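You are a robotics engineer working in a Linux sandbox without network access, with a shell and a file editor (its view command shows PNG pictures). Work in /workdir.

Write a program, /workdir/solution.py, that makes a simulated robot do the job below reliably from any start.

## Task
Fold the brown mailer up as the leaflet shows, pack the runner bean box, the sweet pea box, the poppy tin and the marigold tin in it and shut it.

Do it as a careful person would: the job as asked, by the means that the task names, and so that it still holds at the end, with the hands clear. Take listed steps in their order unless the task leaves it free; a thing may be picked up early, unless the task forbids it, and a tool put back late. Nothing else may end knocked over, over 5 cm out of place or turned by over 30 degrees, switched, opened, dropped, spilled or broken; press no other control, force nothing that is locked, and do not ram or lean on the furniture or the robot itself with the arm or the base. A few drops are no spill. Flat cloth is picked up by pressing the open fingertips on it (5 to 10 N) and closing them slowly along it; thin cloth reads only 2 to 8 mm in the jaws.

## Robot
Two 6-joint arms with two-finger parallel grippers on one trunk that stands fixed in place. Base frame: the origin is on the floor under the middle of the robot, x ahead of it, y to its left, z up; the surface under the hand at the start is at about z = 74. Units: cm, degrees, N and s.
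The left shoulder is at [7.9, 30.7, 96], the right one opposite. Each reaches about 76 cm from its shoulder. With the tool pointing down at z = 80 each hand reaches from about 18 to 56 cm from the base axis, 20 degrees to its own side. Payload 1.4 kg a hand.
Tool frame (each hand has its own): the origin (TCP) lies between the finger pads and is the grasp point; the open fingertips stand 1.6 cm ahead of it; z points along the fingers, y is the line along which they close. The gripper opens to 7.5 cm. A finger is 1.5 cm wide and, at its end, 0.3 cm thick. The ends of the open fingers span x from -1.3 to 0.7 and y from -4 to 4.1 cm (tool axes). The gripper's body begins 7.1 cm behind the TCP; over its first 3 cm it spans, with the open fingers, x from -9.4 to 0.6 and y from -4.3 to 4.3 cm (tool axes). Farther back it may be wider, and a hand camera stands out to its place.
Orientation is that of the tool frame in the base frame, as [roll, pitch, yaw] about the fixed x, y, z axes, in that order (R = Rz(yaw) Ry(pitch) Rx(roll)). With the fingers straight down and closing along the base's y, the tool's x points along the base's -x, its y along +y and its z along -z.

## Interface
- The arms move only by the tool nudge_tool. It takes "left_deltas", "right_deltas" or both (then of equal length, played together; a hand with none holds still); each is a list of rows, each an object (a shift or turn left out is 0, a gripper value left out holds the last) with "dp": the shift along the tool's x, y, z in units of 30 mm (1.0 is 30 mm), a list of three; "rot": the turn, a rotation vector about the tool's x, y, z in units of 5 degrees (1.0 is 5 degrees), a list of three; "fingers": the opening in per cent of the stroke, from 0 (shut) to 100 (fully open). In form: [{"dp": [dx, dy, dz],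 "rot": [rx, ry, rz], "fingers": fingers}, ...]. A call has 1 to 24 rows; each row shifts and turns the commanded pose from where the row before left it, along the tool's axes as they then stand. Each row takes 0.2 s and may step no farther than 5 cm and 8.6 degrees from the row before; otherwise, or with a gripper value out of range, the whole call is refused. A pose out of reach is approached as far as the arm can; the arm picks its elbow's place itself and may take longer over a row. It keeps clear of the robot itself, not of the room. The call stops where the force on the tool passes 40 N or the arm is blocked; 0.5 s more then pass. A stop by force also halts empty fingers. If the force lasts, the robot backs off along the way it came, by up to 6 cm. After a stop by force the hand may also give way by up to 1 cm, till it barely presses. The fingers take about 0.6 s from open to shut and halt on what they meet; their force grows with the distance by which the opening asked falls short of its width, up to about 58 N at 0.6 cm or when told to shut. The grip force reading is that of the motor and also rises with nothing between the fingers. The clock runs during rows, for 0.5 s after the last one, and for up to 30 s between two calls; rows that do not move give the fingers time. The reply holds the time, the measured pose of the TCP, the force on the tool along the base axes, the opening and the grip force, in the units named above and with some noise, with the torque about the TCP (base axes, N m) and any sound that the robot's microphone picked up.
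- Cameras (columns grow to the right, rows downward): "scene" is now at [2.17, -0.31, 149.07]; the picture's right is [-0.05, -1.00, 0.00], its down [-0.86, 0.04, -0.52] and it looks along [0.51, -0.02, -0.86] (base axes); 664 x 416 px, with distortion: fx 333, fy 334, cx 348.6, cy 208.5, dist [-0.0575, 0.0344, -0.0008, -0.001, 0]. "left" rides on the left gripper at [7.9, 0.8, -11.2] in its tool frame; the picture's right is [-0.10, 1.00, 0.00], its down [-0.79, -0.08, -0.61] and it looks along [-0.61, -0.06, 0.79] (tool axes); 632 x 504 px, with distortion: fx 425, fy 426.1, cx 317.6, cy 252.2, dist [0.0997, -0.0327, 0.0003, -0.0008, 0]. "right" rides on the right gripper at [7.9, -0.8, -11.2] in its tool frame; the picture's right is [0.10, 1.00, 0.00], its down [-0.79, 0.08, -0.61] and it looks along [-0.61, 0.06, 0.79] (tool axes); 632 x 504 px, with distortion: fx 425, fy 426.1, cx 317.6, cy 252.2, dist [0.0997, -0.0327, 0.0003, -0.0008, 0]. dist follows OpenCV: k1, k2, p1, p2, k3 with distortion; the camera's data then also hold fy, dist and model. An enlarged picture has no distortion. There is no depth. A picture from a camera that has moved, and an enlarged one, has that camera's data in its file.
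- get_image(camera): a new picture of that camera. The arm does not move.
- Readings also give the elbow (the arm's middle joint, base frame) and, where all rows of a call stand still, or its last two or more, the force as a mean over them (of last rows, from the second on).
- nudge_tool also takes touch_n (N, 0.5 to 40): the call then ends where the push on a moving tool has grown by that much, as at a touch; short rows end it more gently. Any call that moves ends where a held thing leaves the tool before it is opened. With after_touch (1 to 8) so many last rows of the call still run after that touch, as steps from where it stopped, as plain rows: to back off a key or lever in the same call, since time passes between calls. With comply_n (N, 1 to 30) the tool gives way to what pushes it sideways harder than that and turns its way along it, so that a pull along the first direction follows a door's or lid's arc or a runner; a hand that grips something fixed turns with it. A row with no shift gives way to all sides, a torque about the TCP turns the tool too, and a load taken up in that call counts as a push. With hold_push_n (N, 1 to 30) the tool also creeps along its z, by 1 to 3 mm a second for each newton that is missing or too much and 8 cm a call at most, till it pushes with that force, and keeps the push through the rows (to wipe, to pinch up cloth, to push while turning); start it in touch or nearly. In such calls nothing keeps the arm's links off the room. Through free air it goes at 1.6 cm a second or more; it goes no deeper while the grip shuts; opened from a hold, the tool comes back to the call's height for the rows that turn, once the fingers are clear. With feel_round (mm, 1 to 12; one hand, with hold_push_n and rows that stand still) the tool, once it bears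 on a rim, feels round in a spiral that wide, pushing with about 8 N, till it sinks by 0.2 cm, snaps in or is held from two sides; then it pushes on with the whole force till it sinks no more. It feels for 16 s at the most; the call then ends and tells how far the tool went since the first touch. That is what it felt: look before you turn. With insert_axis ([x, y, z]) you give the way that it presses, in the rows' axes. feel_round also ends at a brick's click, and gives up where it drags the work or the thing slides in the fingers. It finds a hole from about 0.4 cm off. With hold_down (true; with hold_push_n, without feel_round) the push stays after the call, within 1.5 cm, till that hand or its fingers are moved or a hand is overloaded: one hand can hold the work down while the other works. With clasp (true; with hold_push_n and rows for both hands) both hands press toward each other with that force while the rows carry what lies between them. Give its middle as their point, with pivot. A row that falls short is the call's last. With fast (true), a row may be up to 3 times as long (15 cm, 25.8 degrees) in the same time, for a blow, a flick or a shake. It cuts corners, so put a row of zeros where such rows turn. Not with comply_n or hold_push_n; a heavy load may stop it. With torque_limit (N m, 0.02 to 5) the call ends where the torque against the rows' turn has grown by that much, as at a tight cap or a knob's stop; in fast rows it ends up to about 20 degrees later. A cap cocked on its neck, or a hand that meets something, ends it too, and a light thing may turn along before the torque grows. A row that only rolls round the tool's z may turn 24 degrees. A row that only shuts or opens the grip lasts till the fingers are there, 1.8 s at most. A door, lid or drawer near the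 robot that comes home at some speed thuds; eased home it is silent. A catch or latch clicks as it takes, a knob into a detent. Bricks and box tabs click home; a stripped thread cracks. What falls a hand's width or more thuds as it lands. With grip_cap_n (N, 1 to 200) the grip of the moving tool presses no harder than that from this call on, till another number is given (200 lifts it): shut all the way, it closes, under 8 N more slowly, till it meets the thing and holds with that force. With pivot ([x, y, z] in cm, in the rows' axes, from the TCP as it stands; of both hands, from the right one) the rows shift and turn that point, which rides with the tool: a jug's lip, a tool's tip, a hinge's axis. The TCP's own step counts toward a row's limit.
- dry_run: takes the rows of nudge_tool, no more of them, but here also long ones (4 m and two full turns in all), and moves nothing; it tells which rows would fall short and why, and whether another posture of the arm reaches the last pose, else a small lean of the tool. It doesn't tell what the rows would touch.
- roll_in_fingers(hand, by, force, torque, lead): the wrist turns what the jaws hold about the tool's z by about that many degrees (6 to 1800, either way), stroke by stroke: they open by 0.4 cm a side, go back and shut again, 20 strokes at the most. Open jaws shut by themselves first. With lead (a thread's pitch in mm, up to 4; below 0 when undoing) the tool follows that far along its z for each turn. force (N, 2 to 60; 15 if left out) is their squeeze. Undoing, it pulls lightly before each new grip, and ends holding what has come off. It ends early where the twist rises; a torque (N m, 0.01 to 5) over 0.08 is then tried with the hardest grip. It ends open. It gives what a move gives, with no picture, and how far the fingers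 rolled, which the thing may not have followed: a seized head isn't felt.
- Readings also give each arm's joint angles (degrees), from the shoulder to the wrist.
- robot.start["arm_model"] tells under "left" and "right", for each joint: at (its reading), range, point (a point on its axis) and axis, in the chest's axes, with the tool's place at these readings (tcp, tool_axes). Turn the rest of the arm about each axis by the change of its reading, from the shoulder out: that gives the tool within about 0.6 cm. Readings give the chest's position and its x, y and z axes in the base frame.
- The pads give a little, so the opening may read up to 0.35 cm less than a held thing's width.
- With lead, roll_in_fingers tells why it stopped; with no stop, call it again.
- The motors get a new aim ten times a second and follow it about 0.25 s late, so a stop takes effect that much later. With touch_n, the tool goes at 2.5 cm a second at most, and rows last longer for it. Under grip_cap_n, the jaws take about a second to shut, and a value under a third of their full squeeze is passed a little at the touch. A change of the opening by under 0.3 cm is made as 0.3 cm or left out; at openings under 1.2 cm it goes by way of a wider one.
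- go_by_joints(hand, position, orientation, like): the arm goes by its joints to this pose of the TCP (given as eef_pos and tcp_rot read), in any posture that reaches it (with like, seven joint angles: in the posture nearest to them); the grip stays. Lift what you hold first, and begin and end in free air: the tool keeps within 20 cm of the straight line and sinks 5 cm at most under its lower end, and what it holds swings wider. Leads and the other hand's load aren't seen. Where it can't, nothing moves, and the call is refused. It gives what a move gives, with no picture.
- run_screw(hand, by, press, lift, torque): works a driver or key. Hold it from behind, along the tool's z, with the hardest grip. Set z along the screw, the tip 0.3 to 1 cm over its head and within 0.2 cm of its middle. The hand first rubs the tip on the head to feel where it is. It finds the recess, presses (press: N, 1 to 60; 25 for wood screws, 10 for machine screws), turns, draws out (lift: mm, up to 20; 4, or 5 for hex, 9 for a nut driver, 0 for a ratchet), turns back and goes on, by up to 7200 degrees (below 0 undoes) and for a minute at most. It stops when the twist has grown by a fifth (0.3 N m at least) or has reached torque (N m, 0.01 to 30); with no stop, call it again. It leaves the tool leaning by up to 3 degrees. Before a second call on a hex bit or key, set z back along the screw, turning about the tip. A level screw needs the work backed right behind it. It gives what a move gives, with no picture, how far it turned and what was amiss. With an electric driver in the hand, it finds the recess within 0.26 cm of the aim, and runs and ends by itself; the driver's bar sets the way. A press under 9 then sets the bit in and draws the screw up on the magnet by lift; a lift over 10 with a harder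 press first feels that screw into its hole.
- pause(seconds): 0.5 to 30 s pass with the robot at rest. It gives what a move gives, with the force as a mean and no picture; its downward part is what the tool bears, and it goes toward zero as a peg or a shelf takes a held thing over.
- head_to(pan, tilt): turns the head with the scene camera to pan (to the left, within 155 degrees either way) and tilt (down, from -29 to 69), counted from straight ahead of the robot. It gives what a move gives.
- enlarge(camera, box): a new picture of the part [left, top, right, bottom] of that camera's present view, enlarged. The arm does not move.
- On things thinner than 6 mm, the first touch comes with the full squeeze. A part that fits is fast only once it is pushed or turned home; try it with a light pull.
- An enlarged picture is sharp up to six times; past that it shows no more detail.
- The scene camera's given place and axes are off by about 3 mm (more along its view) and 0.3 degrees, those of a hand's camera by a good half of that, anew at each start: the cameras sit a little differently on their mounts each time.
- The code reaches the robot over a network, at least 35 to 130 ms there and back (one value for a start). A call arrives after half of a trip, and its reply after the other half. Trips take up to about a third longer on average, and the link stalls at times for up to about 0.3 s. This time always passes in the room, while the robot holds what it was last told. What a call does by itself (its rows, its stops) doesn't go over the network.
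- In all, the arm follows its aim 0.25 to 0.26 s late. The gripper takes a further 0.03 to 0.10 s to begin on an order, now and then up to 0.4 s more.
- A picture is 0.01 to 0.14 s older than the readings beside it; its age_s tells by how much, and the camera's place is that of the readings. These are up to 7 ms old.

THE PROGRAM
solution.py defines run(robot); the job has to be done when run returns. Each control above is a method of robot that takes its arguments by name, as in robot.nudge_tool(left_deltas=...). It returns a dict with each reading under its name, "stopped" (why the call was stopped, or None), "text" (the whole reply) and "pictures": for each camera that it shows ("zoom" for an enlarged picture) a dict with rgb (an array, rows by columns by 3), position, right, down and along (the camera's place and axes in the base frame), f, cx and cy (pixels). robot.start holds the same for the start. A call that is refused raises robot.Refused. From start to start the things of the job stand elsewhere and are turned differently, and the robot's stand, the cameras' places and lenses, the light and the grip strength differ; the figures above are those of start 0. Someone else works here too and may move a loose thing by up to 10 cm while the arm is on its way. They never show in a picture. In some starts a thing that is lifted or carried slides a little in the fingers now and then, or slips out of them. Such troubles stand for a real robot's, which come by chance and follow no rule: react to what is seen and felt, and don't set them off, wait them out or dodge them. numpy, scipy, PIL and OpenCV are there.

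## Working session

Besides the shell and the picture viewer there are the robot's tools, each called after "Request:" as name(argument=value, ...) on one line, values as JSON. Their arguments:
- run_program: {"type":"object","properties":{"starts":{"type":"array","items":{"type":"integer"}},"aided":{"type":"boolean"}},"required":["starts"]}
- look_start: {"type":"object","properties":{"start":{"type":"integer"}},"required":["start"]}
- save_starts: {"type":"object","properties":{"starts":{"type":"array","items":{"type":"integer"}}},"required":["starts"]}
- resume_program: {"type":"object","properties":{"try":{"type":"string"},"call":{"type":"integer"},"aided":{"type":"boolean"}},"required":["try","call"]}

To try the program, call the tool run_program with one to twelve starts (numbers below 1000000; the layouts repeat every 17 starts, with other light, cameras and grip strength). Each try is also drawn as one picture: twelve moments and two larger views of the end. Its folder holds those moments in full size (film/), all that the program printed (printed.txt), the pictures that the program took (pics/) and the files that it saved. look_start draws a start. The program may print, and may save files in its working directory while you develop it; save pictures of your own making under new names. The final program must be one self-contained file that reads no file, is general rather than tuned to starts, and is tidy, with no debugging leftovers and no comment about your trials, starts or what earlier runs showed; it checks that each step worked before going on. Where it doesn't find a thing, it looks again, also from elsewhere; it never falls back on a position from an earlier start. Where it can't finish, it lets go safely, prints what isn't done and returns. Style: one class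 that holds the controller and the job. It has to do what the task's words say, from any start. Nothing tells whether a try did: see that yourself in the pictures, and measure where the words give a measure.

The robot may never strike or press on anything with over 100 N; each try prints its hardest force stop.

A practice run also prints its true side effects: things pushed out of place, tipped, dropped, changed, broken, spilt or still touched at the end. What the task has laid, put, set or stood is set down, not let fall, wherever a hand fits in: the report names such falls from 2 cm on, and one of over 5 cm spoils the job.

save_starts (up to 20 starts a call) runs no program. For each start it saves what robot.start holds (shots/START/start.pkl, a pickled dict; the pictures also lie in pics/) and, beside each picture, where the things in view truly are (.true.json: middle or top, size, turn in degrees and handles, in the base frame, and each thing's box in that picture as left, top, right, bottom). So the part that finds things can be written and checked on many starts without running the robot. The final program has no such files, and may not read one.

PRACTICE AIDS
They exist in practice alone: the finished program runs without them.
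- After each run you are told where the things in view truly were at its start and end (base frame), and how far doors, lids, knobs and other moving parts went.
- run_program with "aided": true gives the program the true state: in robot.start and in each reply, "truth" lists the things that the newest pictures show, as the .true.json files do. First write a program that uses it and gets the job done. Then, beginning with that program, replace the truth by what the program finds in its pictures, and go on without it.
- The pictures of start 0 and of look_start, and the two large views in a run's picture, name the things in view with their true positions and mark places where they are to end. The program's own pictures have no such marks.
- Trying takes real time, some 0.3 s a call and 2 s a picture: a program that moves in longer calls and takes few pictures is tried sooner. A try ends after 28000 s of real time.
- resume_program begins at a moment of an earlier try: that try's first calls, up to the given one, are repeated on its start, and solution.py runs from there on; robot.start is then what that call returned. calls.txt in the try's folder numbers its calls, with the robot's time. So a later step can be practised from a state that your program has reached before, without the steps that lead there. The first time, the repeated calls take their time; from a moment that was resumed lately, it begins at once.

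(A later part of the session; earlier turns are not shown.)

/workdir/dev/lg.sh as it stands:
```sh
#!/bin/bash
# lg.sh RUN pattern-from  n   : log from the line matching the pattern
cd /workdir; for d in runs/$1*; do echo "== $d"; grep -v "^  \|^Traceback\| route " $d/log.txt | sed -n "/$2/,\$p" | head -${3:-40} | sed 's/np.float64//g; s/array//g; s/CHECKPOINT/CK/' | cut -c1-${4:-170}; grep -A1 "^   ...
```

Request:
run_program(starts=[6,13,11,1,3,9,2,15], aided=true)

```text
start 6: the program ran to its end; ended at 428 s after 210 calls; force stops 0; side effects: seed mailer is still touched; seed mailer right front ear is still touched; picture: runs/069_start6/film.png
truly, at the start (base frame, cm): brown mailer middle [46.3, -3.5, 74.1], turned -104.0 degrees; runner bean box middle [61.3, 25.4, 75.0], turned -72.0 degrees; brown mailer inside top [46.7, -3.6, 74.3], turned -104.0 degrees; sweet pea box middle [38.4, 27.0, 74.9], turned -17.0 degrees; poppy tin middle [58.5, -40.3, 74.8], turned -125.0 degrees; marigold tin middle [50.7, -28.8, 74.8], turned -82.0 degrees; brown mailer left front ear middle [41.1, 10.4, 74.1], turned to -0.0 degrees (shut 90.0, open 0.0); brown mailer front wall middle [38.1, -1.4, 74.1], turned to 0.0 degrees (shut 90.0, open 0.0); brown mailer left outer wall middle [49.5, 9.1, 74.1], turned to -0.0 degrees (shut 90.0, open 0.0); brown mailer left wall top middle [50.3, 12.3, 74.1], turned to 0.0 degrees (shut 90.0, open 0.0); brown mailer left inner wall middle [51.1, 15.4, 74.1], turned to 0.0 degrees (shut 90.0, open 0.0); brown mailer right front ear middle [35.2, -13.3, 74.1], turned to -0.0 degrees (shut 90.0, open 0.0); brown mailer left back ear middle [57.5, 6.3, 74.1], turned to 0.0 degrees (shut 90.0, open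 0.0); brown mailer back wall middle [54.6, -5.6, 74.1], turned to -0.0 degrees (shut 90.0, open 0.0); brown mailer right inner wall middle [41.6, -22.3, 74.1], turned to 0.0 degrees (shut 90.0, open 0.0); brown mailer right outer wall middle [43.2, -16.1, 74.1], turned to -0.0 degrees (shut 90.0, open 0.0)
truly, at the end (base frame, cm): brown mailer middle [41.7, -1.2, 74.1], turned -88.0 degrees; runner bean box middle [51.6, 47.3, 75.0], turned 21.0 degrees; brown mailer inside top [42.1, -1.2, 74.3], turned -88.0 degrees; poppy tin middle [58.5, -40.3, 74.8], turned -125.0 degrees; brown mailer left front ear middle [34.9, 10.8, 76.8], turned to -7.7 degrees (shut 90.0, open 0.0); brown mailer front wall middle [35.6, -1.4, 77.0], turned to 80.2 degrees (shut 90.0, open 0.0); brown mailer right front ear middle [38.3, -10.5, 77.3], turned to 102.7 degrees (shut 90.0, open 0.0); brown mailer back wall middle [48.5, -1.0, 76.8], turned to 67.1 degrees (shut 90.0, open 0.0); brown mailer right back ear middle [46.4, -10.8, 77.7], turned to 90.2 degrees (shut 90.0, open 0.0); brown mailer right outer wall middle [42.1, -14.2, 74.2], turned to 0.0 degrees (shut 90.0, open 0.0); brown mailer left outer wall middle [41.3, 11.8, 74.2], turned to 0.3 degrees (shut 90.0, open 0.0); brown mailer left wall top middle [41.2, 15.1, 74.2], turned to -0.0 degrees (shut 90.0, open 0.0); brown mailer left inner wall middle [41.1, 18.2, 74.2], turned to 0.0 degrees (shut 90.0, open 0.0); brown mailer right wall top middle [42.2, -17.4, 74.2], turned to -0.0 degrees (shut 90.0, open 0.0); brown mailer left back ear middle [45.9, 8.5, 77.7], turned to 93.5 degrees (shut 90.0, open 0.0); brown mailer lid middle [51.7, -0.9, 84.6], turned to 0.6 degrees (shut 90.0, open 0.0)
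truly, parts that move: brown mailer left front ear turns from 90 (shut) to 0 (open) degrees: -0 at the start, -19.3 to 0.2 on the way, -7.7 at the end; brown mailer front wall turns from 90 (shut) to 0 (open) degrees: 0 at the start, 0 to 144.8 on the way, 80.2 at the end; brown mailer left outer wall turns from 90 (shut) to 0 (open) degrees: -0 at the start, -0 to 1.1 on the way, 0.3 at the end; brown mailer left wall top turns from 90 (shut) to 0 (open) degrees: 0 at the start, 0 to 0.1 on the way, -0 at the end; brown mailer left inner wall turns from 90 (shut) to 0 (open) degrees: 0 at the start, 0 to 0 on the way, 0 at the end; brown mailer right front ear turns from 90 (shut) to 0 (open) degrees: -0 at the start, -19.3 to 164.8 on the way, 102.7 at the end; brown mailer left back ear turns from 90 (shut) to 0 (open) degrees: 0 at the start, -3.7 to 156.4 on the way, 93.5 at the end; brown mailer back wall turns from 90 (shut) to 0 (open) degrees: -0 at the start, -0 to 143.3 on the way, 67.1 at the end
FAILED Unfinished('a move was cut short')

start 13: the program ran to its end; ended at 264 s after 156 calls; force stops 0; side effects: none; picture: runs/069_start13/film.png
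truly, at the start (base frame, cm): brown mailer middle [27.0, 11.5, 74.1], turned -123.0 degrees; runner bean box middle [42.6, 44.3, 75.0], turned -136.0 degrees; brown mailer inside top [27.3, 11.3, 74.3], turned -123.0 degrees; sweet pea box middle [31.2, 42.4, 74.9], turned -174.0 degrees; poppy tin middle [41.3, -24.1, 74.8], turned -62.0 degrees; marigold tin middle [23.2, -31.4, 74.8], turned -159.0 degrees; brown mailer right back ear middle [27.4, -3.3, 74.1], turned to 0.0 degrees (shut 90.0, open 0.0); brown mailer right outer wall middle [19.9, 0.6, 74.1], turned to -0.0 degrees (shut 90.0, open 0.0); brown mailer right lid wing middle [35.2, -7.1, 74.1], turned to 0.0 degrees (shut 90.0, open 0.0); brown mailer right wall top middle [18.1, -2.1, 74.1], turned to 0.0 degrees (shut 90.0, open 0.0); brown mailer right inner wall middle [16.4, -4.8, 74.1], turned to 0.0 degrees (shut 90.0, open 0.0); brown mailer back wall middle [34.2, 6.8, 74.1], turned to -0.0 degrees (shut 90.0, open 0.0); brown mailer left front ear middle [26.6, 26.4, 74.1], turned to -0.0 degrees (shut 90.0, open 0.0); brown mailer lid middle [41.2, 2.3, 74.1], turned to -0.0 degrees (shut 90.0, open 0.0); brown mailer left outer wall middle [34.1, 22.4, 74.1], turned to -0.0 degrees (shut 90.0, open 0.0); brown mailer left wall top middle [35.8, 25.1, 74.1], turned to 0.0 degrees (shut 90.0, open 0.0)
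truly, at the end (base frame, cm): brown mailer middle [34.1, 8.2, 74.7], turned -153.0 degrees; runner bean box middle [42.6, 44.3, 75.0], turned -136.0 degrees; brown mailer inside top [34.3, 7.8, 74.8], turned -153.0 degrees; sweet pea box middle [32.3, 54.7, 74.9], turned -137.0 degrees; poppy tin middle [51.2, -41.3, 74.8], turned -15.0 degrees; marigold tin middle [37.8, -43.4, 74.8], turned -143.0 degrees; brown mailer left front ear middle [41.4, 20.9, 76.5], turned to -1.0 degrees (shut 90.0, open 0.0); brown mailer front wall middle [30.5, 15.4, 76.6], turned to 24.9 degrees (shut 90.0, open 0.0); brown mailer right lid wing middle [32.0, -12.0, 74.2], turned to 0.0 degrees (shut 90.0, open 0.0); brown mailer right front ear middle [19.6, 9.8, 76.6], turned to 0.3 degrees (shut 90.0, open 0.0); brown mailer left outer wall middle [45.7, 14.1, 74.7], turned to 0.6 degrees (shut 90.0, open 0.0); brown mailer left wall top middle [48.6, 15.5, 74.7], turned to 0.0 degrees (shut 90.0, open 0.0); brown mailer tuck flap middle [45.4, -14.0, 74.2], turned to 0.0 degrees (shut 90.0, open 0.0); brown mailer left inner wall middle [51.5, 17.0, 74.8], turned to -0.0 degrees (shut 90.0, open 0.0)
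truly, parts that move: brown mailer right back ear turns from 90 (shut) to 0 (open) degrees: 0 at the start, 0 to 0.1 on the way, 0.1 at the end; brown mailer right outer wall turns from 90 (shut) to 0 (open) degrees: -0 at the start, -0 to 0.8 on the way, 0.7 at the end; brown mailer right lid wing turns from 90 (shut) to 0 (open) degrees: 0 at the start, 0 to 0 on the way, 0 at the end; brown mailer right wall top turns from 90 (shut) to 0 (open) degrees: 0 at the start, 0 to 0 on the way, 0 at the end; brown mailer right inner wall turns from 90 (shut) to 0 (open) degrees: 0 at the start, 0 to 0 on the way, 0 at the end; brown mailer back wall turns from 90 (shut) to 0 (open) degrees: -0 at the start, -0 to 27.6 on the way, 5.2 at the end; brown mailer left front ear turns from 90 (shut) to 0 (open) degrees: -0 at the start, -1 to 0.6 on the way, -1 at the end; brown mailer lid turns from 90 (shut) to 0 (open) degrees: -0 at the start, -0 to 0.4 on the way, 0.2 at the end
FAILED IndexError('list index out of range')

start 11: the program ran to its end; ended at 422 s after 210 calls; force stops 0; side effects: seed mailer is still touched; seed mailer right front ear is still touched; picture: runs/069_start11/film.png
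truly, at the start (base frame, cm): brown mailer middle [55.2, -15.1, 74.1], turned 109.0 degrees; brown mailer inside top [54.8, -15.3, 74.3], turned 109.0 degrees; sweet pea box middle [40.6, 11.4, 74.9], turned 163.0 degrees; poppy tin middle [64.3, -47.7, 74.8], turned 128.0 degrees; marigold tin middle [50.9, -40.0, 74.8], turned -94.0 degrees; brown mailer right lid wing middle [35.4, -10.3, 74.1], turned to 0.0 degrees (shut 90.0, open 0.0); brown mailer right back ear middle [43.2, -6.3, 74.1], turned to 0.0 degrees (shut 90.0, open 0.0); brown mailer right inner wall middle [48.8, 3.2, 74.1], turned to 0.0 degrees (shut 90.0, open 0.0); brown mailer right wall top middle [49.8, 0.2, 74.1], turned to 0.0 degrees (shut 90.0, open 0.0); brown mailer right outer wall middle [50.9, -2.9, 74.1], turned to -0.0 degrees (shut 90.0, open 0.0); brown mailer lid middle [39.1, -20.7, 74.1], turned to -0.0 degrees (shut 90.0, open 0.0); brown mailer tuck flap middle [31.6, -23.3, 74.1], turned to -0.0 degrees (shut 90.0, open 0.0); brown mailer back wall middle [47.1, -17.9, 74.1], turned to -0.0 degrees (shut 90.0, open 0.0); brown mailer right front ear middle [59.1, -0.8, 74.1], turned to -0.0 degrees (shut 90.0, open 0.0); brown mailer left lid wing middle [42.7, -31.2, 74.1], turned to 0.0 degrees (shut 90.0, open 0.0); brown mailer left back ear middle [51.2, -29.5, 74.1], turned to 0.0 degrees (shut 90.0, open 0.0)
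truly, at the end (base frame, cm): brown mailer middle [41.2, -3.6, 74.1], turned -89.0 degrees; runner bean box middle [53.6, 38.8, 75.0], turned 1.0 degrees; brown mailer inside top [41.6, -3.6, 74.3], turned -89.0 degrees; poppy tin middle [64.3, -47.7, 74.8], turned 128.0 degrees; brown mailer left front ear middle [34.6, 8.5, 76.8], turned to -1.1 degrees (shut 90.0, open 0.0); brown mailer front wall middle [34.8, -3.7, 76.9], turned to 73.9 degrees (shut 90.0, open 0.0); brown mailer right front ear middle [37.3, -13.0, 77.5], turned to 99.8 degrees (shut 90.0, open 0.0); brown mailer right back ear middle [45.8, -13.2, 77.7], turned to 92.0 degrees (shut 90.0, open 0.0); brown mailer back wall middle [48.0, -3.6, 76.8], turned to 67.1 degrees (shut 90.0, open 0.0); brown mailer right outer wall middle [41.4, -16.6, 74.2], turned to 0.0 degrees (shut 90.0, open 0.0); brown mailer left outer wall middle [41.1, 9.4, 74.2], turned to 0.4 degrees (shut 90.0, open 0.0); brown mailer left wall top middle [41.0, 12.6, 74.2], turned to 0.0 degrees (shut 90.0, open 0.0); brown mailer left inner wall middle [41.0, 15.8, 74.2], turned to 0.0 degrees (shut 90.0, open 0.0); brown mailer right wall top middle [41.4, -19.9, 74.2], turned to -0.0 degrees (shut 90.0, open 0.0); brown mailer left back ear middle [45.6, 5.9, 77.7], turned to 96.0 degrees (shut 90.0, open 0.0); brown mailer lid middle [51.2, -3.5, 84.6], turned to 0.7 degrees (shut 90.0, open 0.0)
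truly, parts that move: brown mailer right lid wing turns from 90 (shut) to 0 (open) degrees: 0 at the start, 0 to 2.5 on the way, 1.1 at the end; brown mailer right back ear turns from 90 (shut) to 0 (open) degrees: 0 at the start, -12.9 to 154 on the way, 92 at the end; brown mailer right inner wall turns from 90 (shut) to 0 (open) degrees: 0 at the start, 0 to 0 on the way, -0 at the end; brown mailer right wall top turns from 90 (shut) to 0 (open) degrees: 0 at the start, 0 to 0 on the way, -0 at the end; brown mailer right outer wall turns from 90 (shut) to 0 (open) degrees: -0 at the start, -0 to 2.6 on the way, 0 at the end; brown mailer lid turns from 90 (shut) to 0 (open) degrees: -0 at the start, -0.1 to 1.1 on the way, 0.7 at the end; brown mailer tuck flap turns from 90 (shut) to 0 (open) degrees: -0 at the start, -0 to -0 on the way, 0 at the end; brown mailer back wall turns from 90 (shut) to 0 (open) degrees: -0 at the start, -0 to 142.2 on the way, 67.1 at the end
FAILED Unfinished('a move was cut short')

start 1: the program ran to its end; ended at 181 s after 113 calls; force stops 0; side effects: none; picture: runs/069_start1/film.png
truly, at the start (base frame, cm): brown mailer middle [47.0, 2.0, 74.1], turned 14.0 degrees; runner bean box middle [57.6, 47.5, 75.0], turned 133.0 degrees; brown mailer inside top [46.9, 2.4, 74.3], turned 14.0 degrees; sweet pea box middle [44.0, 52.1, 74.9], turned -102.0 degrees; poppy tin middle [45.6, -21.2, 74.8], turned 118.0 degrees; marigold tin middle [64.3, -13.4, 74.8], turned -31.0 degrees; brown mailer left lid wing middle [32.2, 16.0, 74.1], turned to 0.0 degrees (shut 90.0, open 0.0); brown mailer left back ear middle [33.1, 7.3, 74.1], turned to 0.0 degrees (shut 90.0, open 0.0); brown mailer lid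 middle [43.0, 18.5, 74.1], turned to -0.0 degrees (shut 90.0, open 0.0); brown mailer tuck flap middle [41.1, 26.3, 74.1], turned to -0.0 degrees (shut 90.0, open 0.0); brown mailer back wall middle [45.0, 10.3, 74.1], turned to -0.0 degrees (shut 90.0, open 0.0); brown mailer left outer wall middle [34.3, -1.0, 74.1], turned to -0.0 degrees (shut 90.0, open 0.0); brown mailer left wall top middle [31.2, -1.8, 74.1], turned to -0.0 degrees (shut 90.0, open 0.0); brown mailer left inner wall middle [28.1, -2.5, 74.1], turned to -0.0 degrees (shut 90.0, open 0.0); brown mailer right lid wing middle [53.8, 21.1, 74.1], turned to 0.0 degrees (shut 90.0, open 0.0); brown mailer left front ear middle [37.1, -9.0, 74.1], turned to -0.0 degrees (shut 90.0, open 0.0)
truly, at the end (base frame, cm): brown mailer middle [43.2, 1.2, 74.2], turned 16.0 degrees; runner bean box middle [57.6, 47.5, 75.0], turned 133.0 degrees; brown mailer inside top [43.0, 1.6, 74.3], turned 16.0 degrees; sweet pea box middle [44.0, 52.1, 74.9], turned -102.0 degrees; poppy tin middle [38.2, -39.0, 74.8], turned 164.0 degrees; marigold tin middle [52.2, -37.0, 74.8], turned -9.0 degrees; brown mailer tuck flap middle [36.2, 25.2, 74.2], turned to 0.0 degrees (shut 90.0, open 0.0); brown mailer lid middle [38.4, 17.5, 74.2], turned to 0.0 degrees (shut 90.0, open 0.0); brown mailer left lid wing middle [27.8, 14.5, 74.2], turned to 0.0 degrees (shut 90.0, open 0.0); brown mailer right lid wing middle [49.1, 20.6, 74.2], turned to 0.0 degrees (shut 90.0, open 0.0); brown mailer left front ear middle [33.7, -10.3, 74.2], turned to 0.0 degrees (shut 90.0, open 0.0)
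truly, parts that move: brown mailer left lid wing turns from 90 (shut) to 0 (open) degrees: 0 at the start, 0 to 0 on the way, 0 at the end; brown mailer left back ear turns from 90 (shut) to 0 (open) degrees: 0 at the start, 0 to 0 on the way, 0 at the end; brown mailer lid turns from 90 (shut) to 0 (open) degrees: -0 at the start, -0 to -0 on the way, 0 at the end; brown mailer tuck flap turns from 90 (shut) to 0 (open) degrees: -0 at the start, -0 to -0 on the way, 0 at the end; brown mailer back wall turns from 90 (shut) to 0 (open) degrees: -0 at the start, -0 to -0 on the way, -0 at the end; brown mailer left outer wall turns from 90 (shut) to 0 (open) degrees: -0 at the start, -0 to -0 on the way, 0 at the end; brown mailer left wall top turns from 90 (shut) to 0 (open) degrees: -0 at the start, -0 to -0 on the way, -0 at the end; brown mailer left inner wall turns from 90 (shut) to 0 (open) degrees: -0 at the start, -0 to -0 on the way, 0 at the end
FAILED Unfinished('the flat mailer could not be slid into place')

start 3: the program ran to its end; ended at 668 s after 370 calls; force stops 0; side effects: none; picture: runs/069_start3/film.png
truly, at the start (base frame, cm): brown mailer middle [42.8, -4.8, 74.1], turned 15.0 degrees; runner bean box middle [44.5, 31.6, 75.0], turned -125.0 degrees; brown mailer inside top [42.7, -4.4, 74.3], turned 15.0 degrees; sweet pea box middle [24.1, 35.1, 74.9], turned -125.0 degrees; poppy tin middle [36.2, -25.3, 74.8], turned 72.0 degrees; marigold tin middle [29.0, -36.9, 74.8], turned 46.0 degrees; brown mailer left lid wing middle [27.8, 8.9, 74.1], turned to 0.0 degrees (shut 90.0, open 0.0); brown mailer lid middle [38.5, 11.6, 74.1], turned to -0.0 degrees (shut 90.0, open 0.0); brown mailer tuck flap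 middle [36.5, 19.4, 74.1], turned to -0.0 degrees (shut 90.0, open 0.0); brown mailer left front ear middle [33.1, -16.0, 74.1], turned to -0.0 degrees (shut 90.0, open 0.0); brown mailer left wall top middle [27.1, -8.9, 74.1], turned to 0.0 degrees (shut 90.0, open 0.0); brown mailer left outer wall middle [30.2, -8.1, 74.1], turned to -0.0 degrees (shut 90.0, open 0.0); brown mailer left inner wall middle [24.0, -9.7, 74.1], turned to 0.0 degrees (shut 90.0, open 0.0); brown mailer left back ear middle [28.8, 0.2, 74.1], turned to 0.0 degrees (shut 90.0, open 0.0); brown mailer back wall middle [40.6, 3.5, 74.1], turned to -0.0 degrees (shut 90.0, open 0.0); brown mailer right lid wing middle [49.2, 14.5, 74.1], turned to 0.0 degrees (shut 90.0, open 0.0)
truly, at the end (base frame, cm): brown mailer middle [42.2, 1.3, 74.1], turned -93.0 degrees; runner bean box middle [50.3, 52.3, 75.0], turned -152.0 degrees; brown mailer inside top [42.6, 1.3, 74.3], turned -93.0 degrees; sweet pea box middle [38.3, 44.5, 74.9], turned 144.0 degrees; poppy tin middle [47.8, -47.3, 74.8], turned -22.0 degrees; marigold tin middle [35.3, -40.0, 74.8], turned 48.0 degrees; brown mailer left inner wall middle [43.4, 20.7, 74.3], turned to 4.4 degrees (shut 90.0, open 0.0); brown mailer right inner wall middle [41.1, -18.0, 74.4], turned to 6.0 degrees (shut 90.0, open 0.0); brown mailer left wall top middle [43.2, 17.6, 74.2], turned to -0.5 degrees (shut 90.0, open 0.0); brown mailer right wall top middle [41.3, -14.9, 74.2], turned to -1.1 degrees (shut 90.0, open 0.0); brown mailer left front ear middle [39.5, 11.3, 77.1], turned to 89.0 degrees (shut 90.0, open 0.0); brown mailer left outer wall middle [43.0, 14.3, 74.2], turned to 0.1 degrees (shut 90.0, open 0.0); brown mailer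 left lid wing middle [49.7, 12.0, 85.5], turned to 1.4 degrees (shut 90.0, open 0.0); brown mailer right lid wing middle [48.4, -10.1, 85.5], turned to 0.8 degrees (shut 90.0, open 0.0); brown mailer right outer wall middle [41.5, -11.6, 74.2], turned to 0.1 degrees (shut 90.0, open 0.0); brown mailer right front ear middle [38.3, -8.1, 77.1], turned to 91.4 degrees (shut 90.0, open 0.0)
truly, parts that move: brown mailer left lid wing turns from 90 (shut) to 0 (open) degrees: 0 at the start, 0 to 2.9 on the way, 1.4 at the end; brown mailer lid turns from 90 (shut) to 0 (open) degrees: -0 at the start, -1.1 to 1 on the way, -1.1 at the end; brown mailer tuck flap turns from 90 (shut) to 0 (open) degrees: -0 at the start, -0 to -0 on the way, 0 at the end; brown mailer left front ear turns from 90 (shut) to 0 (open) degrees: -0 at the start, -17.2 to 172 on the way, 89 at the end; brown mailer left wall top turns from 90 (shut) to 0 (open) degrees: 0 at the start, -2.6 to 0 on the way, -0.5 at the end; brown mailer left outer wall turns from 90 (shut) to 0 (open) degrees: -0 at the start, -0 to 3 on the way, 0.1 at the end; brown mailer left inner wall turns from 90 (shut) to 0 (open) degrees: 0 at the start, 0 to 5.2 on the way, 4.4 at the end; brown mailer left back ear turns from 90 (shut) to 0 (open) degrees: 0 at the start, -17.6 to 160.3 on the way, 95.9 at the end

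start 9: the program ran to its end; ended at 282 s after 166 calls; force stops 0; side effects: none; picture: runs/069_start9/film.png
truly, at the start (base frame, cm): brown mailer middle [31.3, -0.2, 74.1], turned -99.0 degrees; runner bean box middle [32.8, 36.5, 75.0], turned 43.0 degrees; brown mailer inside top [31.7, -0.3, 74.3], turned -99.0 degrees; sweet pea box middle [48.8, 18.0, 74.9], turned -130.0 degrees; poppy tin middle [40.0, -32.6, 74.8], turned -169.0 degrees; marigold tin middle [39.7, -22.1, 74.8], turned -69.0 degrees; brown mailer right back ear middle [37.6, -13.7, 74.1], turned to 0.0 degrees (shut 90.0, open 0.0); brown mailer right wall top middle [28.6, -16.3, 74.1], turned to 0.0 degrees (shut 90.0, open 0.0); brown mailer right outer wall middle [29.1, -13.1, 74.1], turned to -0.0 degrees (shut 90.0, open 0.0); brown mailer right inner wall middle [28.1, -19.4, 74.1], turned to 0.0 degrees (shut 90.0, open 0.0); brown mailer right lid wing middle [46.3, -14.0, 74.1], turned to 0.0 degrees (shut 90.0, open 0.0); brown mailer back wall middle [39.7, -1.7, 74.1], turned to -0.0 degrees (shut 90.0, open 0.0); brown mailer right front ear middle [21.0, -10.9, 74.1], turned to -0.0 degrees (shut 90.0, open 0.0); brown mailer lid middle [48.0, -3.0, 74.1], turned to -0.0 degrees (shut 90.0, open 0.0); brown mailer front wall middle [22.9, 1.2, 74.1], turned to 0.0 degrees (shut 90.0, open 0.0); brown mailer tuck flap middle [55.9, -4.4, 74.1], turned to -0.0 degrees (shut 90.0, open 0.0)
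truly, at the end (base frame, cm): brown mailer middle [37.4, 2.7, 74.7], turned -143.0 degrees; runner bean box middle [32.8, 36.5, 75.0], turned 43.0 degrees; brown mailer inside top [37.6, 2.4, 74.8], turned -143.0 degrees; sweet pea box middle [40.0, 50.0, 74.9], turned -150.0 degrees; poppy tin middle [37.2, -51.6, 74.8], turned 146.0 degrees; marigold tin middle [49.2, -43.9, 74.8], turned -18.0 degrees; brown mailer right lid wing middle [38.9, -17.5, 74.2], turned to 0.0 degrees (shut 90.0, open 0.0); brown mailer left front ear middle [42.2, 16.5, 76.6], turned to -1.1 degrees (shut 90.0, open 0.0); brown mailer right back ear middle [32.7, -11.4, 74.2], turned to 0.4 degrees (shut 90.0, open 0.0); brown mailer front wall middle [32.5, 9.1, 76.7], turned to 26.0 degrees (shut 90.0, open 0.0); drain plate middle [34.0, 81.5, 74.9], turned -90.0 degrees; brown mailer right inner wall middle [21.9, -9.1, 74.7], turned to -0.5 degrees (shut 90.0, open 0.0); brown mailer right wall top middle [24.4, -7.1, 74.7], turned to -0.4 degrees (shut 90.0, open 0.0)
truly, parts that move: brown mailer right back ear turns from 90 (shut) to 0 (open) degrees: 0 at the start, 0 to 0.4 on the way, 0.4 at the end; brown mailer right wall top turns from 90 (shut) to 0 (open) degrees: 0 at the start, -0.8 to 0 on the way, -0.4 at the end; brown mailer right outer wall turns from 90 (shut) to 0 (open) degrees: -0 at the start, -0 to 0.7 on the way, 0.4 at the end; brown mailer right inner wall turns from 90 (shut) to 0 (open) degrees: 0 at the start, -0.5 to 0 on the way, -0.5 at the end; brown mailer right lid wing turns from 90 (shut) to 0 (open) degrees: 0 at the start, 0 to 0 on the way, 0 at the end; brown mailer back wall turns from 90 (shut) to 0 (open) degrees: -0 at the start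, -0 to 28.7 on the way, 5.7 at the end; brown mailer right front ear turns from 90 (shut) to 0 (open) degrees: -0 at the start, -0 to -0 on the way, -0 at the end; brown mailer lid turns from 90 (shut) to 0 (open) degrees: -0 at the start, -0 to 0.4 on the way, -0 at the end
FAILED IndexError('list index out of range')

start 2: the program ran to its end; ended at 289 s after 157 calls; force stops 1, the hardest at 40 N; side effects: none; picture: runs/069_start2/film.png
truly, at the start (base frame, cm): brown mailer middle [32.7, -10.1, 74.1], turned -87.0 degrees; runner bean box middle [51.4, 31.8, 75.0], turned -116.0 degrees; brown mailer inside top [33.1, -10.1, 74.3], turned -87.0 degrees; sweet pea box middle [47.2, 10.4, 74.9], turned 110.0 degrees; poppy tin middle [40.0, -43.3, 74.8], turned 119.0 degrees; marigold tin middle [48.1, -28.1, 74.8], turned 106.0 degrees; brown mailer right outer wall middle [33.4, -23.1, 74.1], turned to -0.0 degrees (shut 90.0, open 0.0); brown mailer right wall top middle [33.5, -26.3, 74.1], turned to 0.0 degrees (shut 90.0, open 0.0); brown mailer right back ear middle [41.7, -21.9, 74.1], turned to 0.0 degrees (shut 90.0, open 0.0); brown mailer right inner wall middle [33.7, -29.5, 74.1], turned to 0.0 degrees (shut 90.0, open 0.0); brown mailer right front ear middle [24.9, -22.8, 74.1], turned to -0.0 degrees (shut 90.0, open 0.0); brown mailer back wall middle [41.2, -9.7, 74.1], turned to -0.0 degrees (shut 90.0, open 0.0); brown mailer front wall middle [24.2, -10.6, 74.1], turned to 0.0 degrees (shut 90.0, open 0.0); brown mailer right lid wing middle [50.3, -20.3, 74.1], turned to 0.0 degrees (shut 90.0, open 0.0); brown mailer lid middle [49.6, -9.2, 74.1], turned to -0.0 degrees (shut 90.0, open 0.0); brown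 mailer left outer wall middle [32.0, 2.9, 74.1], turned to -0.0 degrees (shut 90.0, open 0.0)
truly, at the end (base frame, cm): brown mailer middle [38.9, -8.0, 74.6], turned -38.0 degrees; runner bean box middle [40.1, 38.9, 75.0], turned -165.0 degrees; brown mailer inside top [39.2, -7.7, 74.7], turned -38.0 degrees; sweet pea box middle [54.0, 42.6, 74.9], turned -165.0 degrees; brown mailer front wall middle [34.0, -14.5, 76.5], turned to 25.7 degrees (shut 90.0, open 0.0); brown mailer right front ear middle [43.7, -21.9, 76.4], turned to -0.0 degrees (shut 90.0, open 0.0); brown mailer right outer wall middle [49.2, -16.0, 74.6], turned to 0.5 degrees (shut 90.0, open 0.0); brown mailer right wall top middle [51.8, -18.0, 74.6], turned to 0.1 degrees (shut 90.0, open 0.0); brown mailer right inner wall middle [54.3, -20.0, 74.7], turned to -0.0 degrees (shut 90.0, open 0.0); brown mailer left front ear middle [24.4, -6.9, 76.4], turned to 0.0 degrees (shut 90.0, open 0.0); brown mailer right back ear middle [53.8, -8.9, 74.2], turned to 0.0 degrees (shut 90.0, open 0.0); brown mailer back wall middle [44.2, -1.3, 74.2], turned to 6.0 degrees (shut 90.0, open 0.0); brown mailer left outer wall middle [28.7, -0.1, 74.6], turned to 0.6 degrees (shut 90.0, open 0.0); brown mailer left wall top middle [26.1, 1.9, 74.6], turned to -0.6 degrees (shut 90.0, open 0.0); brown mailer left back ear middle [34.4, 6.1, 74.2], turned to 0.2 degrees (shut 90.0, open 0.0); brown mailer left inner wall middle [23.6, 3.9, 74.6], turned to -0.6 degrees (shut 90.0, open 0.0)
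truly, parts that move: brown mailer right outer wall turns from 90 (shut) to 0 (open) degrees: -0 at the start, -0 to 0.8 on the way, 0.5 at the end; brown mailer right wall top turns from 90 (shut) to 0 (open) degrees: 0 at the start, 0 to 0.1 on the way, 0.1 at the end; brown mailer right back ear turns from 90 (shut) to 0 (open) degrees: 0 at the start, 0 to 0.1 on the way, 0 at the end; brown mailer right inner wall turns from 90 (shut) to 0 (open) degrees: 0 at the start, 0 to 0 on the way, -0 at the end; brown mailer right front ear turns from 90 (shut) to 0 (open) degrees: -0 at the start, -0 to 0.4 on the way, -0 at the end; brown mailer back wall turns from 90 (shut) to 0 (open) degrees: -0 at the start, -0 to 29.6 on the way, 6 at the end; brown mailer front wall turns from 90 (shut) to 0 (open) degrees: 0 at the start, 0 to 37.1 on the way, 25.7 at the end; brown mailer right lid wing turns from 90 (shut) to 0 (open) degrees: 0 at the start, 0 to 0 on the way, 0 at the end
FAILED Unfinished('a move was cut short')

start 15: the program ran to its end; ended at 518 s after 273 calls; force stops 1, the hardest at 40 N; side effects: none; picture: runs/069_start15/film.png
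truly, at the start (base frame, cm): brown mailer middle [40.2, 15.1, 74.1], turned 88.0 degrees; runner bean box middle [34.6, 54.4, 75.0], turned -53.0 degrees; brown mailer inside top [39.8, 15.2, 74.3], turned 88.0 degrees; sweet pea box middle [27.8, 43.8, 74.9], turned 92.0 degrees; poppy tin middle [30.3, -23.5, 74.8], turned -115.0 degrees; marigold tin middle [57.7, -15.3, 74.8], turned 98.0 degrees; brown mailer right inner wall middle [40.8, 34.6, 74.1], turned to 0.0 degrees (shut 90.0, open 0.0); brown mailer left back ear middle [31.5, 3.2, 74.1], turned to 0.0 degrees (shut 90.0, open 0.0); brown mailer right wall top middle [40.7, 31.4, 74.1], turned to 0.0 degrees (shut 90.0, open 0.0); brown mailer left lid wing middle [22.9, 4.6, 74.1], turned to 0.0 degrees (shut 90.0, open 0.0); brown mailer right back ear middle [32.2, 27.6, 74.1], turned to 0.0 degrees (shut 90.0, open 0.0); brown mailer right outer wall middle [40.6, 28.1, 74.1], turned to -0.0 degrees (shut 90.0, open 0.0); brown mailer left inner wall middle [39.7, -4.3, 74.1], turned to 0.0 degrees (shut 90.0, open 0.0); brown mailer left wall top middle [39.8, -1.1, 74.1], turned to 0.0 degrees (shut 90.0, open 0.0); brown mailer left outer wall middle [39.9, 2.2, 74.1], turned to -0.0 degrees (shut 90.0, open 0.0); brown mailer right lid wing middle [23.5, 26.7, 74.1], turned to 0.0 degrees (shut 90.0, open 0.0)
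truly, at the end (base frame, cm): brown mailer middle [42.7, 3.6, 74.1], turned -90.0 degrees; runner bean box middle [34.6, 54.4, 75.0], turned -53.0 degrees; brown mailer inside top [43.1, 3.6, 74.3], turned -90.0 degrees; sweet pea box middle [27.8, 43.8, 74.9], turned 92.0 degrees; brown mailer left front ear middle [39.2, 13.4, 77.1], turned to 87.5 degrees (shut 90.0, open 0.0); brown mailer front wall middle [36.8, 3.6, 77.0], turned to 85.1 degrees (shut 90.0, open 0.0); brown mailer left outer wall middle [42.6, 16.6, 74.2], turned to 0.1 degrees (shut 90.0, open 0.0); brown mailer left back ear middle [46.0, 13.1, 77.1], turned to 95.8 degrees (shut 90.0, open 0.0); brown mailer left wall top middle [42.6, 19.8, 74.2], turned to -1.2 degrees (shut 90.0, open 0.0); brown mailer back wall middle [48.6, 3.6, 77.1], turned to 85.0 degrees (shut 90.0, open 0.0); brown mailer left inner wall middle [42.6, 23.0, 74.4], turned to 5.9 degrees (shut 90.0, open 0.0); brown mailer right front ear middle [39.3, -6.2, 77.1], turned to 89.0 degrees (shut 90.0, open 0.0); brown mailer right back ear middle [46.1, -6.0, 77.1], turned to 92.9 degrees (shut 90.0, open 0.0); brown mailer left lid wing middle [49.2, 14.7, 85.5], turned to 1.4 degrees (shut 90.0, open 0.0); brown mailer lid middle [49.3, 3.6, 85.4], turned to -0.2 degrees (shut 90.0, open 0.0); brown mailer right outer wall middle [42.7, -9.4, 74.2], turned to 0.1 degrees (shut 90.0, open 0.0)
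truly, parts that move: brown mailer right inner wall turns from 90 (shut) to 0 (open) degrees: 0 at the start, 0 to 6.5 on the way, 4.8 at the end; brown mailer left back ear turns from 90 (shut) to 0 (open) degrees: 0 at the start, -17.3 to 160.1 on the way, 95.8 at the end; brown mailer right wall top turns from 90 (shut) to 0 (open) degrees: 0 at the start, -1.7 to 0 on the way, -0.4 at the end; brown mailer left lid wing turns from 90 (shut) to 0 (open) degrees: 0 at the start, 0 to 6.5 on the way, 1.4 at the end; brown mailer right back ear turns from 90 (shut) to 0 (open) degrees: 0 at the start, -6 to 155.5 on the way, 92.9 at the end; brown mailer right outer wall turns from 90 (shut) to 0 (open) degrees: -0 at the start, -0 to 1.1 on the way, 0.1 at the end; brown mailer left inner wall turns from 90 (shut) to 0 (open) degrees: 0 at the start, 0 to 7.1 on the way, 5.9 at the end; brown mailer left wall top turns from 90 (shut) to 0 (open) degrees: 0 at the start, -3.1 to 0.1 on the way, -1.2 at the end
FAILED Unfinished('a move was cut short')
```

```bash
cd /workdir && for s in 13 9 2 3 15 6 11; do echo "== $s"; grep "lift 1\|rocked\|ramped\|rested\|front over\|PEEK walls\|!!" runs/069_start$s/log.txt | head -16 | cut -c1-150; done; dev/lg.sh 069_start1/ "CK clear\|CHECKPOINT clear" 14 150
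```

```text
== 13
[154/108] lift 12 lag 0.6 {bw:28 low:3 fw:11} l(-2.8 -4.4 9.4) F(0 -9 3) box -0.1 0.8 2.8/-0 tilt 28
[156/109] rocked {bw:5} box -0.1 0.1 0.7/-0 tilt 5
[164/111] ramped {bw:6 fw:35} l(-2.7 5.5 14.9) F(1 -1 -1) box -0.2 0.1 0.7/-0 tilt 5
[170/113] rested {fw:13} box -0.2 -0.0 0.1/-0
[180/117] front over {bw:4 fw:19} l(-2.5 -3.4 0.6) F(1 1 1) box -0.2 -0.0 0.1/-0
[246/144] PEEK walls 32.9 10.0/-173 back:5 front:25 stale 10 tilt 5
== 9
[170/118] lift 12 lag 0.5 {bw:29 fw:10 low:2} l(-2.8 -4.5 9.5) F(1 -10 4) box -0.1 0.9 2.9/-0 tilt 29
[172/119] rocked {bw:6} box -0.1 0.2 0.7/-0 tilt 6
[179/121] ramped {bw:6 fw:36} l(-2.9 5.5 15.0) F(4 -2 -0) box -0.2 0.2 0.7/-0 tilt 6
[185/123] rested {fw:17} box -0.1 0.1 0.1/-0
[196/127] front over {bw:5 fw:19} l(-2.9 -3.3 0.5) F(-1 -0 5) box -0.1 0.1 0.1/-0
[262/154] PEEK walls 35.3 5.3/-173 back:5 front:26 stale 10 tilt 5
== 2
[170/107] lift 12 lag 0.3 {bw:30 fw:9 low:2 lwt:-3} r(-3.2 -4.5 9.8) F(-2 -11 3) box 0.2 0.7 3.0/-0 tilt 30
[172/108] rocked {bw:6} box 0.2 -0.1 0.7/-0 tilt 6
[180/110] ramped {bw:6 fw:37} r(-3.2 5.4 15.1) F(2 -0 -0) box 0.2 -0.1 0.8/-0 tilt 6
[186/112] rested {fw:13} box 0.2 -0.1 0.1/-0
[196/116] front over {bw:5 fw:19} r(-3.2 -3.5 0.6) F(1 1 3) box 0.2 -0.2 0.1/-0
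[263/143] PEEK walls 37.2 -10.3/-7 back:5 front:26 stale 9 tilt 5
[289/157] !! ['stopped in row 2 (right hand): the force on the tool passed its limit at 40 N (the readings are from after the']
== 3
[76/64] !! ['stopped in row 3 (left hand): the held thing left the tool; the commanded pose is now the measured one']
[102/84] !! ['stopped in row 3 (left hand): the held thing left the tool; the commanded pose is now the measured one']
[220/154] lift 12 lag 0.3 {low:3 bw:29 fw:8} r(-3.2 -4.7 9.4) F(-3 -12 3) box 0.1 0.7 2.9/-0 tilt 29
[222/155] rocked {bw:6} box 0.0 -0.0 0.7/-0 tilt 6
[229/157] ramped {bw:88 fw:4} r(-3.2 5.4 14.8) F(0 -2 -0) box 0.1 5.5 5.8/-0 tilt 89
[236/159] rested {bw:44} box 0.1 1.5 4.1/-0 tilt 44
[246/163] front over {lfe:-6 bw:40 fw:138 rfe:-6} r(-2.8 -3.2 2.5) F(1 -3 10) box 0.1 -0.2 0.1/-0
[313/190] PEEK walls 39.8 -1.5/0 lfe:-6 lbe:-6 back:83 rbe:-6 front:86 rfe:-6 stale 12 
[499/261] lift 12 lag 1.1 {lfe:103 lbe:96 bw:85 rbe:94 rwt:14 riw:25 fw:86 rfe:91} r(18.1 -0.1 3.9) F(10 1 3) box 0.1 0.0 0.1/0
[501/262] !! ['stopped in row 5 (right hand): the held thing left the tool; the commanded pose is now the measured one']
[594/320] lift 12 lag 1.2 {llw:3 lfe:103 liw:5 lbe:96 bw:83 rbe:77 fw:81 rfe:91} l(-17.5 -0.5 4.0) F(-8 -1 -0) box 0.1 0.2 0.2/-1
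== 15
[138/98] lift 12 lag 0.4 {low:3 bw:29 fw:8} r(-3.5 -4.7 9.3) F(-0 -10 3) box 0.4 0.7 2.9/0 tilt 29
[140/99] rocked {bw:6} box 0.3 -0.0 0.7/0 tilt 6
[147/101] ramped {bw:87 fw:4} r(-3.3 5.1 14.6) F(-3 -3 1) box 0.4 5.4 5.8/0 tilt 87
[153/103] rested {bw:43} box 0.3 1.5 4.1/0 tilt 43
[163/107] front over {rfe:-7 bw:39 fw:138 lfe:-7} r(-2.8 -3.4 2.1) F(-1 -6 10) box 0.4 -0.2 0.1/0
[228/134] PEEK walls 39.0 0.8/1 lbe:-6 back:83 front:85 stale 12 
[410/205] lift 12 lag 1.8 {riw:6 lbe:96 rbe:93 rfe:97 bw:85 fw:85 lfe:99} r(16.6 -0.7 3.8) F(7 1 4) box -0.3 0.3 0.1/2
[497/261] lift 12 lag 1.4 {lbe:96 llw:6 rbe:93 liw:7 rfe:89 bw:85 fw:85 lfe:99} l(-16.7 -0.4 4.2) F(-6 1 0) box 0.3 0.3 0.1/-2
[518/273] !! ['stopped in row 3 (left hand): the force on the tool passed its limit at 40 N (the readings are from after the ']
== 6
[209/126] lift 12 lag 0.5 {fw:8 bw:30 row:2} l(3.0 -4.3 9.8) F(0 -11 4) box -0.3 0.7 3.1/0 tilt 31
[211/127] rocked {bw:6} box -0.4 -0.1 0.7/0 tilt 6
[218/129] ramped {fw:4 bw:88} l(3.2 5.3 14.8) F(1 -2 0) box -0.3 5.3 5.8/0 tilt 88
[224/131] rested {bw:43} box -0.3 1.4 4.1/0 tilt 44
[234/135] front over {lfe:-6 fw:138 rfe:-6 bw:39} l(2.9 -3.0 2.6) F(-1 -2 8) box -0.4 -0.2 0.1/0
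[300/162] PEEK walls 39.5 2.7/-170 lfe:-8 front:86 rfe:-8 back:83 rbe:-4 stale 12 
[428/210] !! ["left hand out of reach, approached as far as the arm can: row 12 (row 12: the arm would meet the robot's body;"]
== 11
[200/126] lift 12 lag 0.5 {row:3 bw:31 fw:9} l(3.3 -4.3 9.8) F(8 -11 2) box -0.1 0.7 3.1/0 tilt 31
[202/127] rocked {row:2 bw:8} box -0.2 -0.1 0.9/0 tilt 8
[209/129] ramped {bw:89 fw:4} l(3.4 5.5 14.3) F(2 -1 -1) box -0.2 5.5 5.8/0 tilt 89
[215/131] rested {bw:44} box -0.2 1.4 4.2/0 tilt 45
[226/135] front over {bw:40 rfe:-5 fw:137 lfe:-5} l(3.2 -3.6 2.0) F(2 -5 11) box -0.3 -0.3 0.1/0
[292/162] PEEK walls 48.5 -0.9/173 back:82 front:84 stale 14 
[422/210] !! ["left hand out of reach, approached as far as the arm can: row 10 (row 10: the arm would meet the robot's body;"]
== runs/069_start1/cal.ck

== runs/069_start1/calls.txt

== runs/069_start1/clear.ck

== runs/069_start1/film

== runs/069_start1/film.png

== runs/069_start1/log.txt

== runs/069_start1/pics

== runs/069_start1/printed.txt

== runs/069_start1/solution.py
grep: runs/069_start1/cal.ck/log.txt: Not a directory
grep: runs/069_start1/cal.ck/log.txt: Not a directory
grep: runs/069_start1/calls.txt/log.txt: Not a directory
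grep: runs/069_start1/calls.txt/log.txt: Not a directory
grep: runs/069_start1/clear.ck/log.txt: Not a directory
grep: runs/069_start1/clear.ck/log.txt: Not a directory
grep: runs/069_start1/film/log.txt: No such file or directory
grep: runs/069_start1/film/log.txt: No such file or directory
grep: runs/069_start1/film.png/log.txt: Not a directory
grep: runs/069_start1/film.png/log.txt: Not a directory
grep: runs/069_start1/log.txt/log.txt: Not a directory
grep: runs/069_start1/log.txt/log.txt: Not a directory
grep: runs/069_start1/pics/log.txt: No such file or directory
grep: runs/069_start1/pics/log.txt: No such file or directory
grep: runs/069_start1/printed.txt/log.txt: Not a directory
grep: runs/069_start1/printed.txt/log.txt: Not a directory
grep: runs/069_start1/solution.py/log.txt: Not a directory
grep: runs/069_start1/solution.py/log.txt: Not a directory
```

```bash
cd /workdir && sed -i 's#runs/$1\*; do#runs/$1; do#' dev/lg.sh; ls runs/069_start2/film runs/069_start13/film runs/069_start9/film| tr '\n' ' '; grep -A12 "def curl_side" runs/051_start3/solution.py; head -c 900 runs/069_start6/stops.txt; tail -3 runs/069_start6/stops.txt | cut -c1-400; dev/lg.sh 069_start1 "CHECKPOINT clear" 12 150
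```

```text
runs/069_start13/film: 00_0s.png 01_12s.png 02_30s.png 03_52s.png 04_68s.png 05_94s.png 06_114s.png 07_139s.png 08_166s.png 09_207s.png 10_243s.png 11_264s.png  runs/069_start2/film: 00_0s.png 01_11s.png 02_31s.png 03_54s.png 04_72s.png 05_91s.png 06_117s.png 07_139s.png 08_175s.png 09_224s.png 10_263s.png 11_289s.png  runs/069_start9/film: 00_0s.png 01_11s.png 02_31s.png 03_52s.png 04_75s.png 05_93s.png 06_121s.png 07_142s.png 08_172s.png 09_217s.png 10_256s.png 11_282s.png     def curl_side(self, hand):
        """Bend the end of a side's flat strip up, by the friction of a pad on its edge."""
        side = SIDE[hand]
        axes = self.tool(-12 * side, 3)

        def edge(bend, u=22.1, lift=0.0, shove=0.0):
            return self.by_pad(self.on_inner(hand, 0, bend, u, axes, 3.6, lift, shove, off=0.14),
                               side * self.axes[:, 0])

        self.go({hand: self.way_to(hand, *edge(60, 27)[:3]) + [edge(12, 23.6), edge(0, 23.2, -3)]})
        self.go({hand: [edge(0, 22.1, -2, 8)]}, step=1)
        self.go({hand: [edge(b, 22, 2.5, n) for b, n in ((12, 8), (25, 8), (40, 7), (55, 6), (68, 5))]}, step=1.5)
        self.st("lifted", hand)
call 210
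time: 428.1
left_eef_pos: [31.76, 11.88, 78.74]
left_tcp_rot: [-162.4, 31.7, -170.9]
left_ft_force: [0.2, -0.4, 1.3]
left_moment: [0.01, 0.0, -0.03]
left_finger_gap: 0.0
left_gripper_force: 46.3
left_joint angles: [34.2, 10.9, 0.0, 150.6, -16.8, 97.1, 36.0]
left_elbow: [11.79, 26.1, 121.91]
left hand out of reach, approached as far as the arm can: row 12 (row 12: the arm would meet the robot's body; short by 0.8 cm and 0.0 degrees)
right_eef_pos: [40.09, -4.67, 75.37]
right_tcp_rot: [150.7, 17.4, 167.9]
right_ft_force: [-3.5, -2.8, 24.3]
right_moment: [-0.48, 0.23, 0.02]
right_finger_gap: 0.0
right_gripper_force: 46.0
right_joint angles: [28.4, 36.8, 0.0, 120.7, -9.3, 78.3, 39.3]
right_elbow: [21.7, -21.49, 117.12]
left joints allow a turn about the tool's z of: [160.0, -80.0]
chest position: [-0.02, -0.0, 95.98]
chest axes: [[1.0, 0.0, 0.0004], [0.0, 1.0, 0.0], [-0.0004, 0.0, 1chest axes: [[1.0, 0.0, 0.0004], [0.0, 1.0, 0.0], [-0.0004, 0.0, 1.0]]
head pan, tilt: [-0.1, 62.0]
{'left': (array([32.95, 11.86, 75.71]), array([ 0.52, -0.2 , -0.83]), array([0., 0., 0.])), 'right': (array([40.97, -3.12, 74.5 ]), array([ 0.39,  0.47, -0.79]), array([  0.,   0., -16.]))}
== runs/069_start1
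[110/82] CK clear 069_start1 call 82
[110/82] slide 7.0 -> 1.8 [([ 9.1, 22.7]), ([-11.4,  11.9])] 8 [0, 0, 0, 28]
[131/90] slide 6.4 -> 2.8 [([ 9.1, 22.7]), ([-15.6,  -6.4])] 9 [0, 0, 0, 0]
[147/97] slide 3.9 -> 2.9 [([ 9.1, 22.7]), ([-15.6,  -6.4])] 3 [0, 0, 0, 0]
[163/105] slide 4.0 -> 3.2 [([11.4, 11.9]), ([-15.6,  -6.4])] 9 [0, 0, 0, 0]
<run_path>.Unfinished: the flat mailer could not be slid into place
line 1568, in run;line 1566, in chain;line 1560, in <lambda>;line 1057, in place_blank;
```

```bash
cd /workdir && python3 - <<'E'
import cv2,numpy as np
ims=[cv2.imread(p) for p in ('runs/069_start2/film/08_175s.png','runs/069_start9/film/08_172s.png','runs/069_start13/film/08_166s.png','runs/069_start6/film/11_428s.png')]
print([i.shape for i in ims])
ims=[cv2.resize(i,(700,int(700*i.shape[0]/i.shape[1]))) for i in ims]
cv2.imwrite('pics/a.png',np.vstack([np.hstack(ims[:2]),np.hstack(ims[2:])]))
E
```

```text
[(400, 640, 3), (400, 640, 3), (400, 640, 3), (400, 640, 3)]
```

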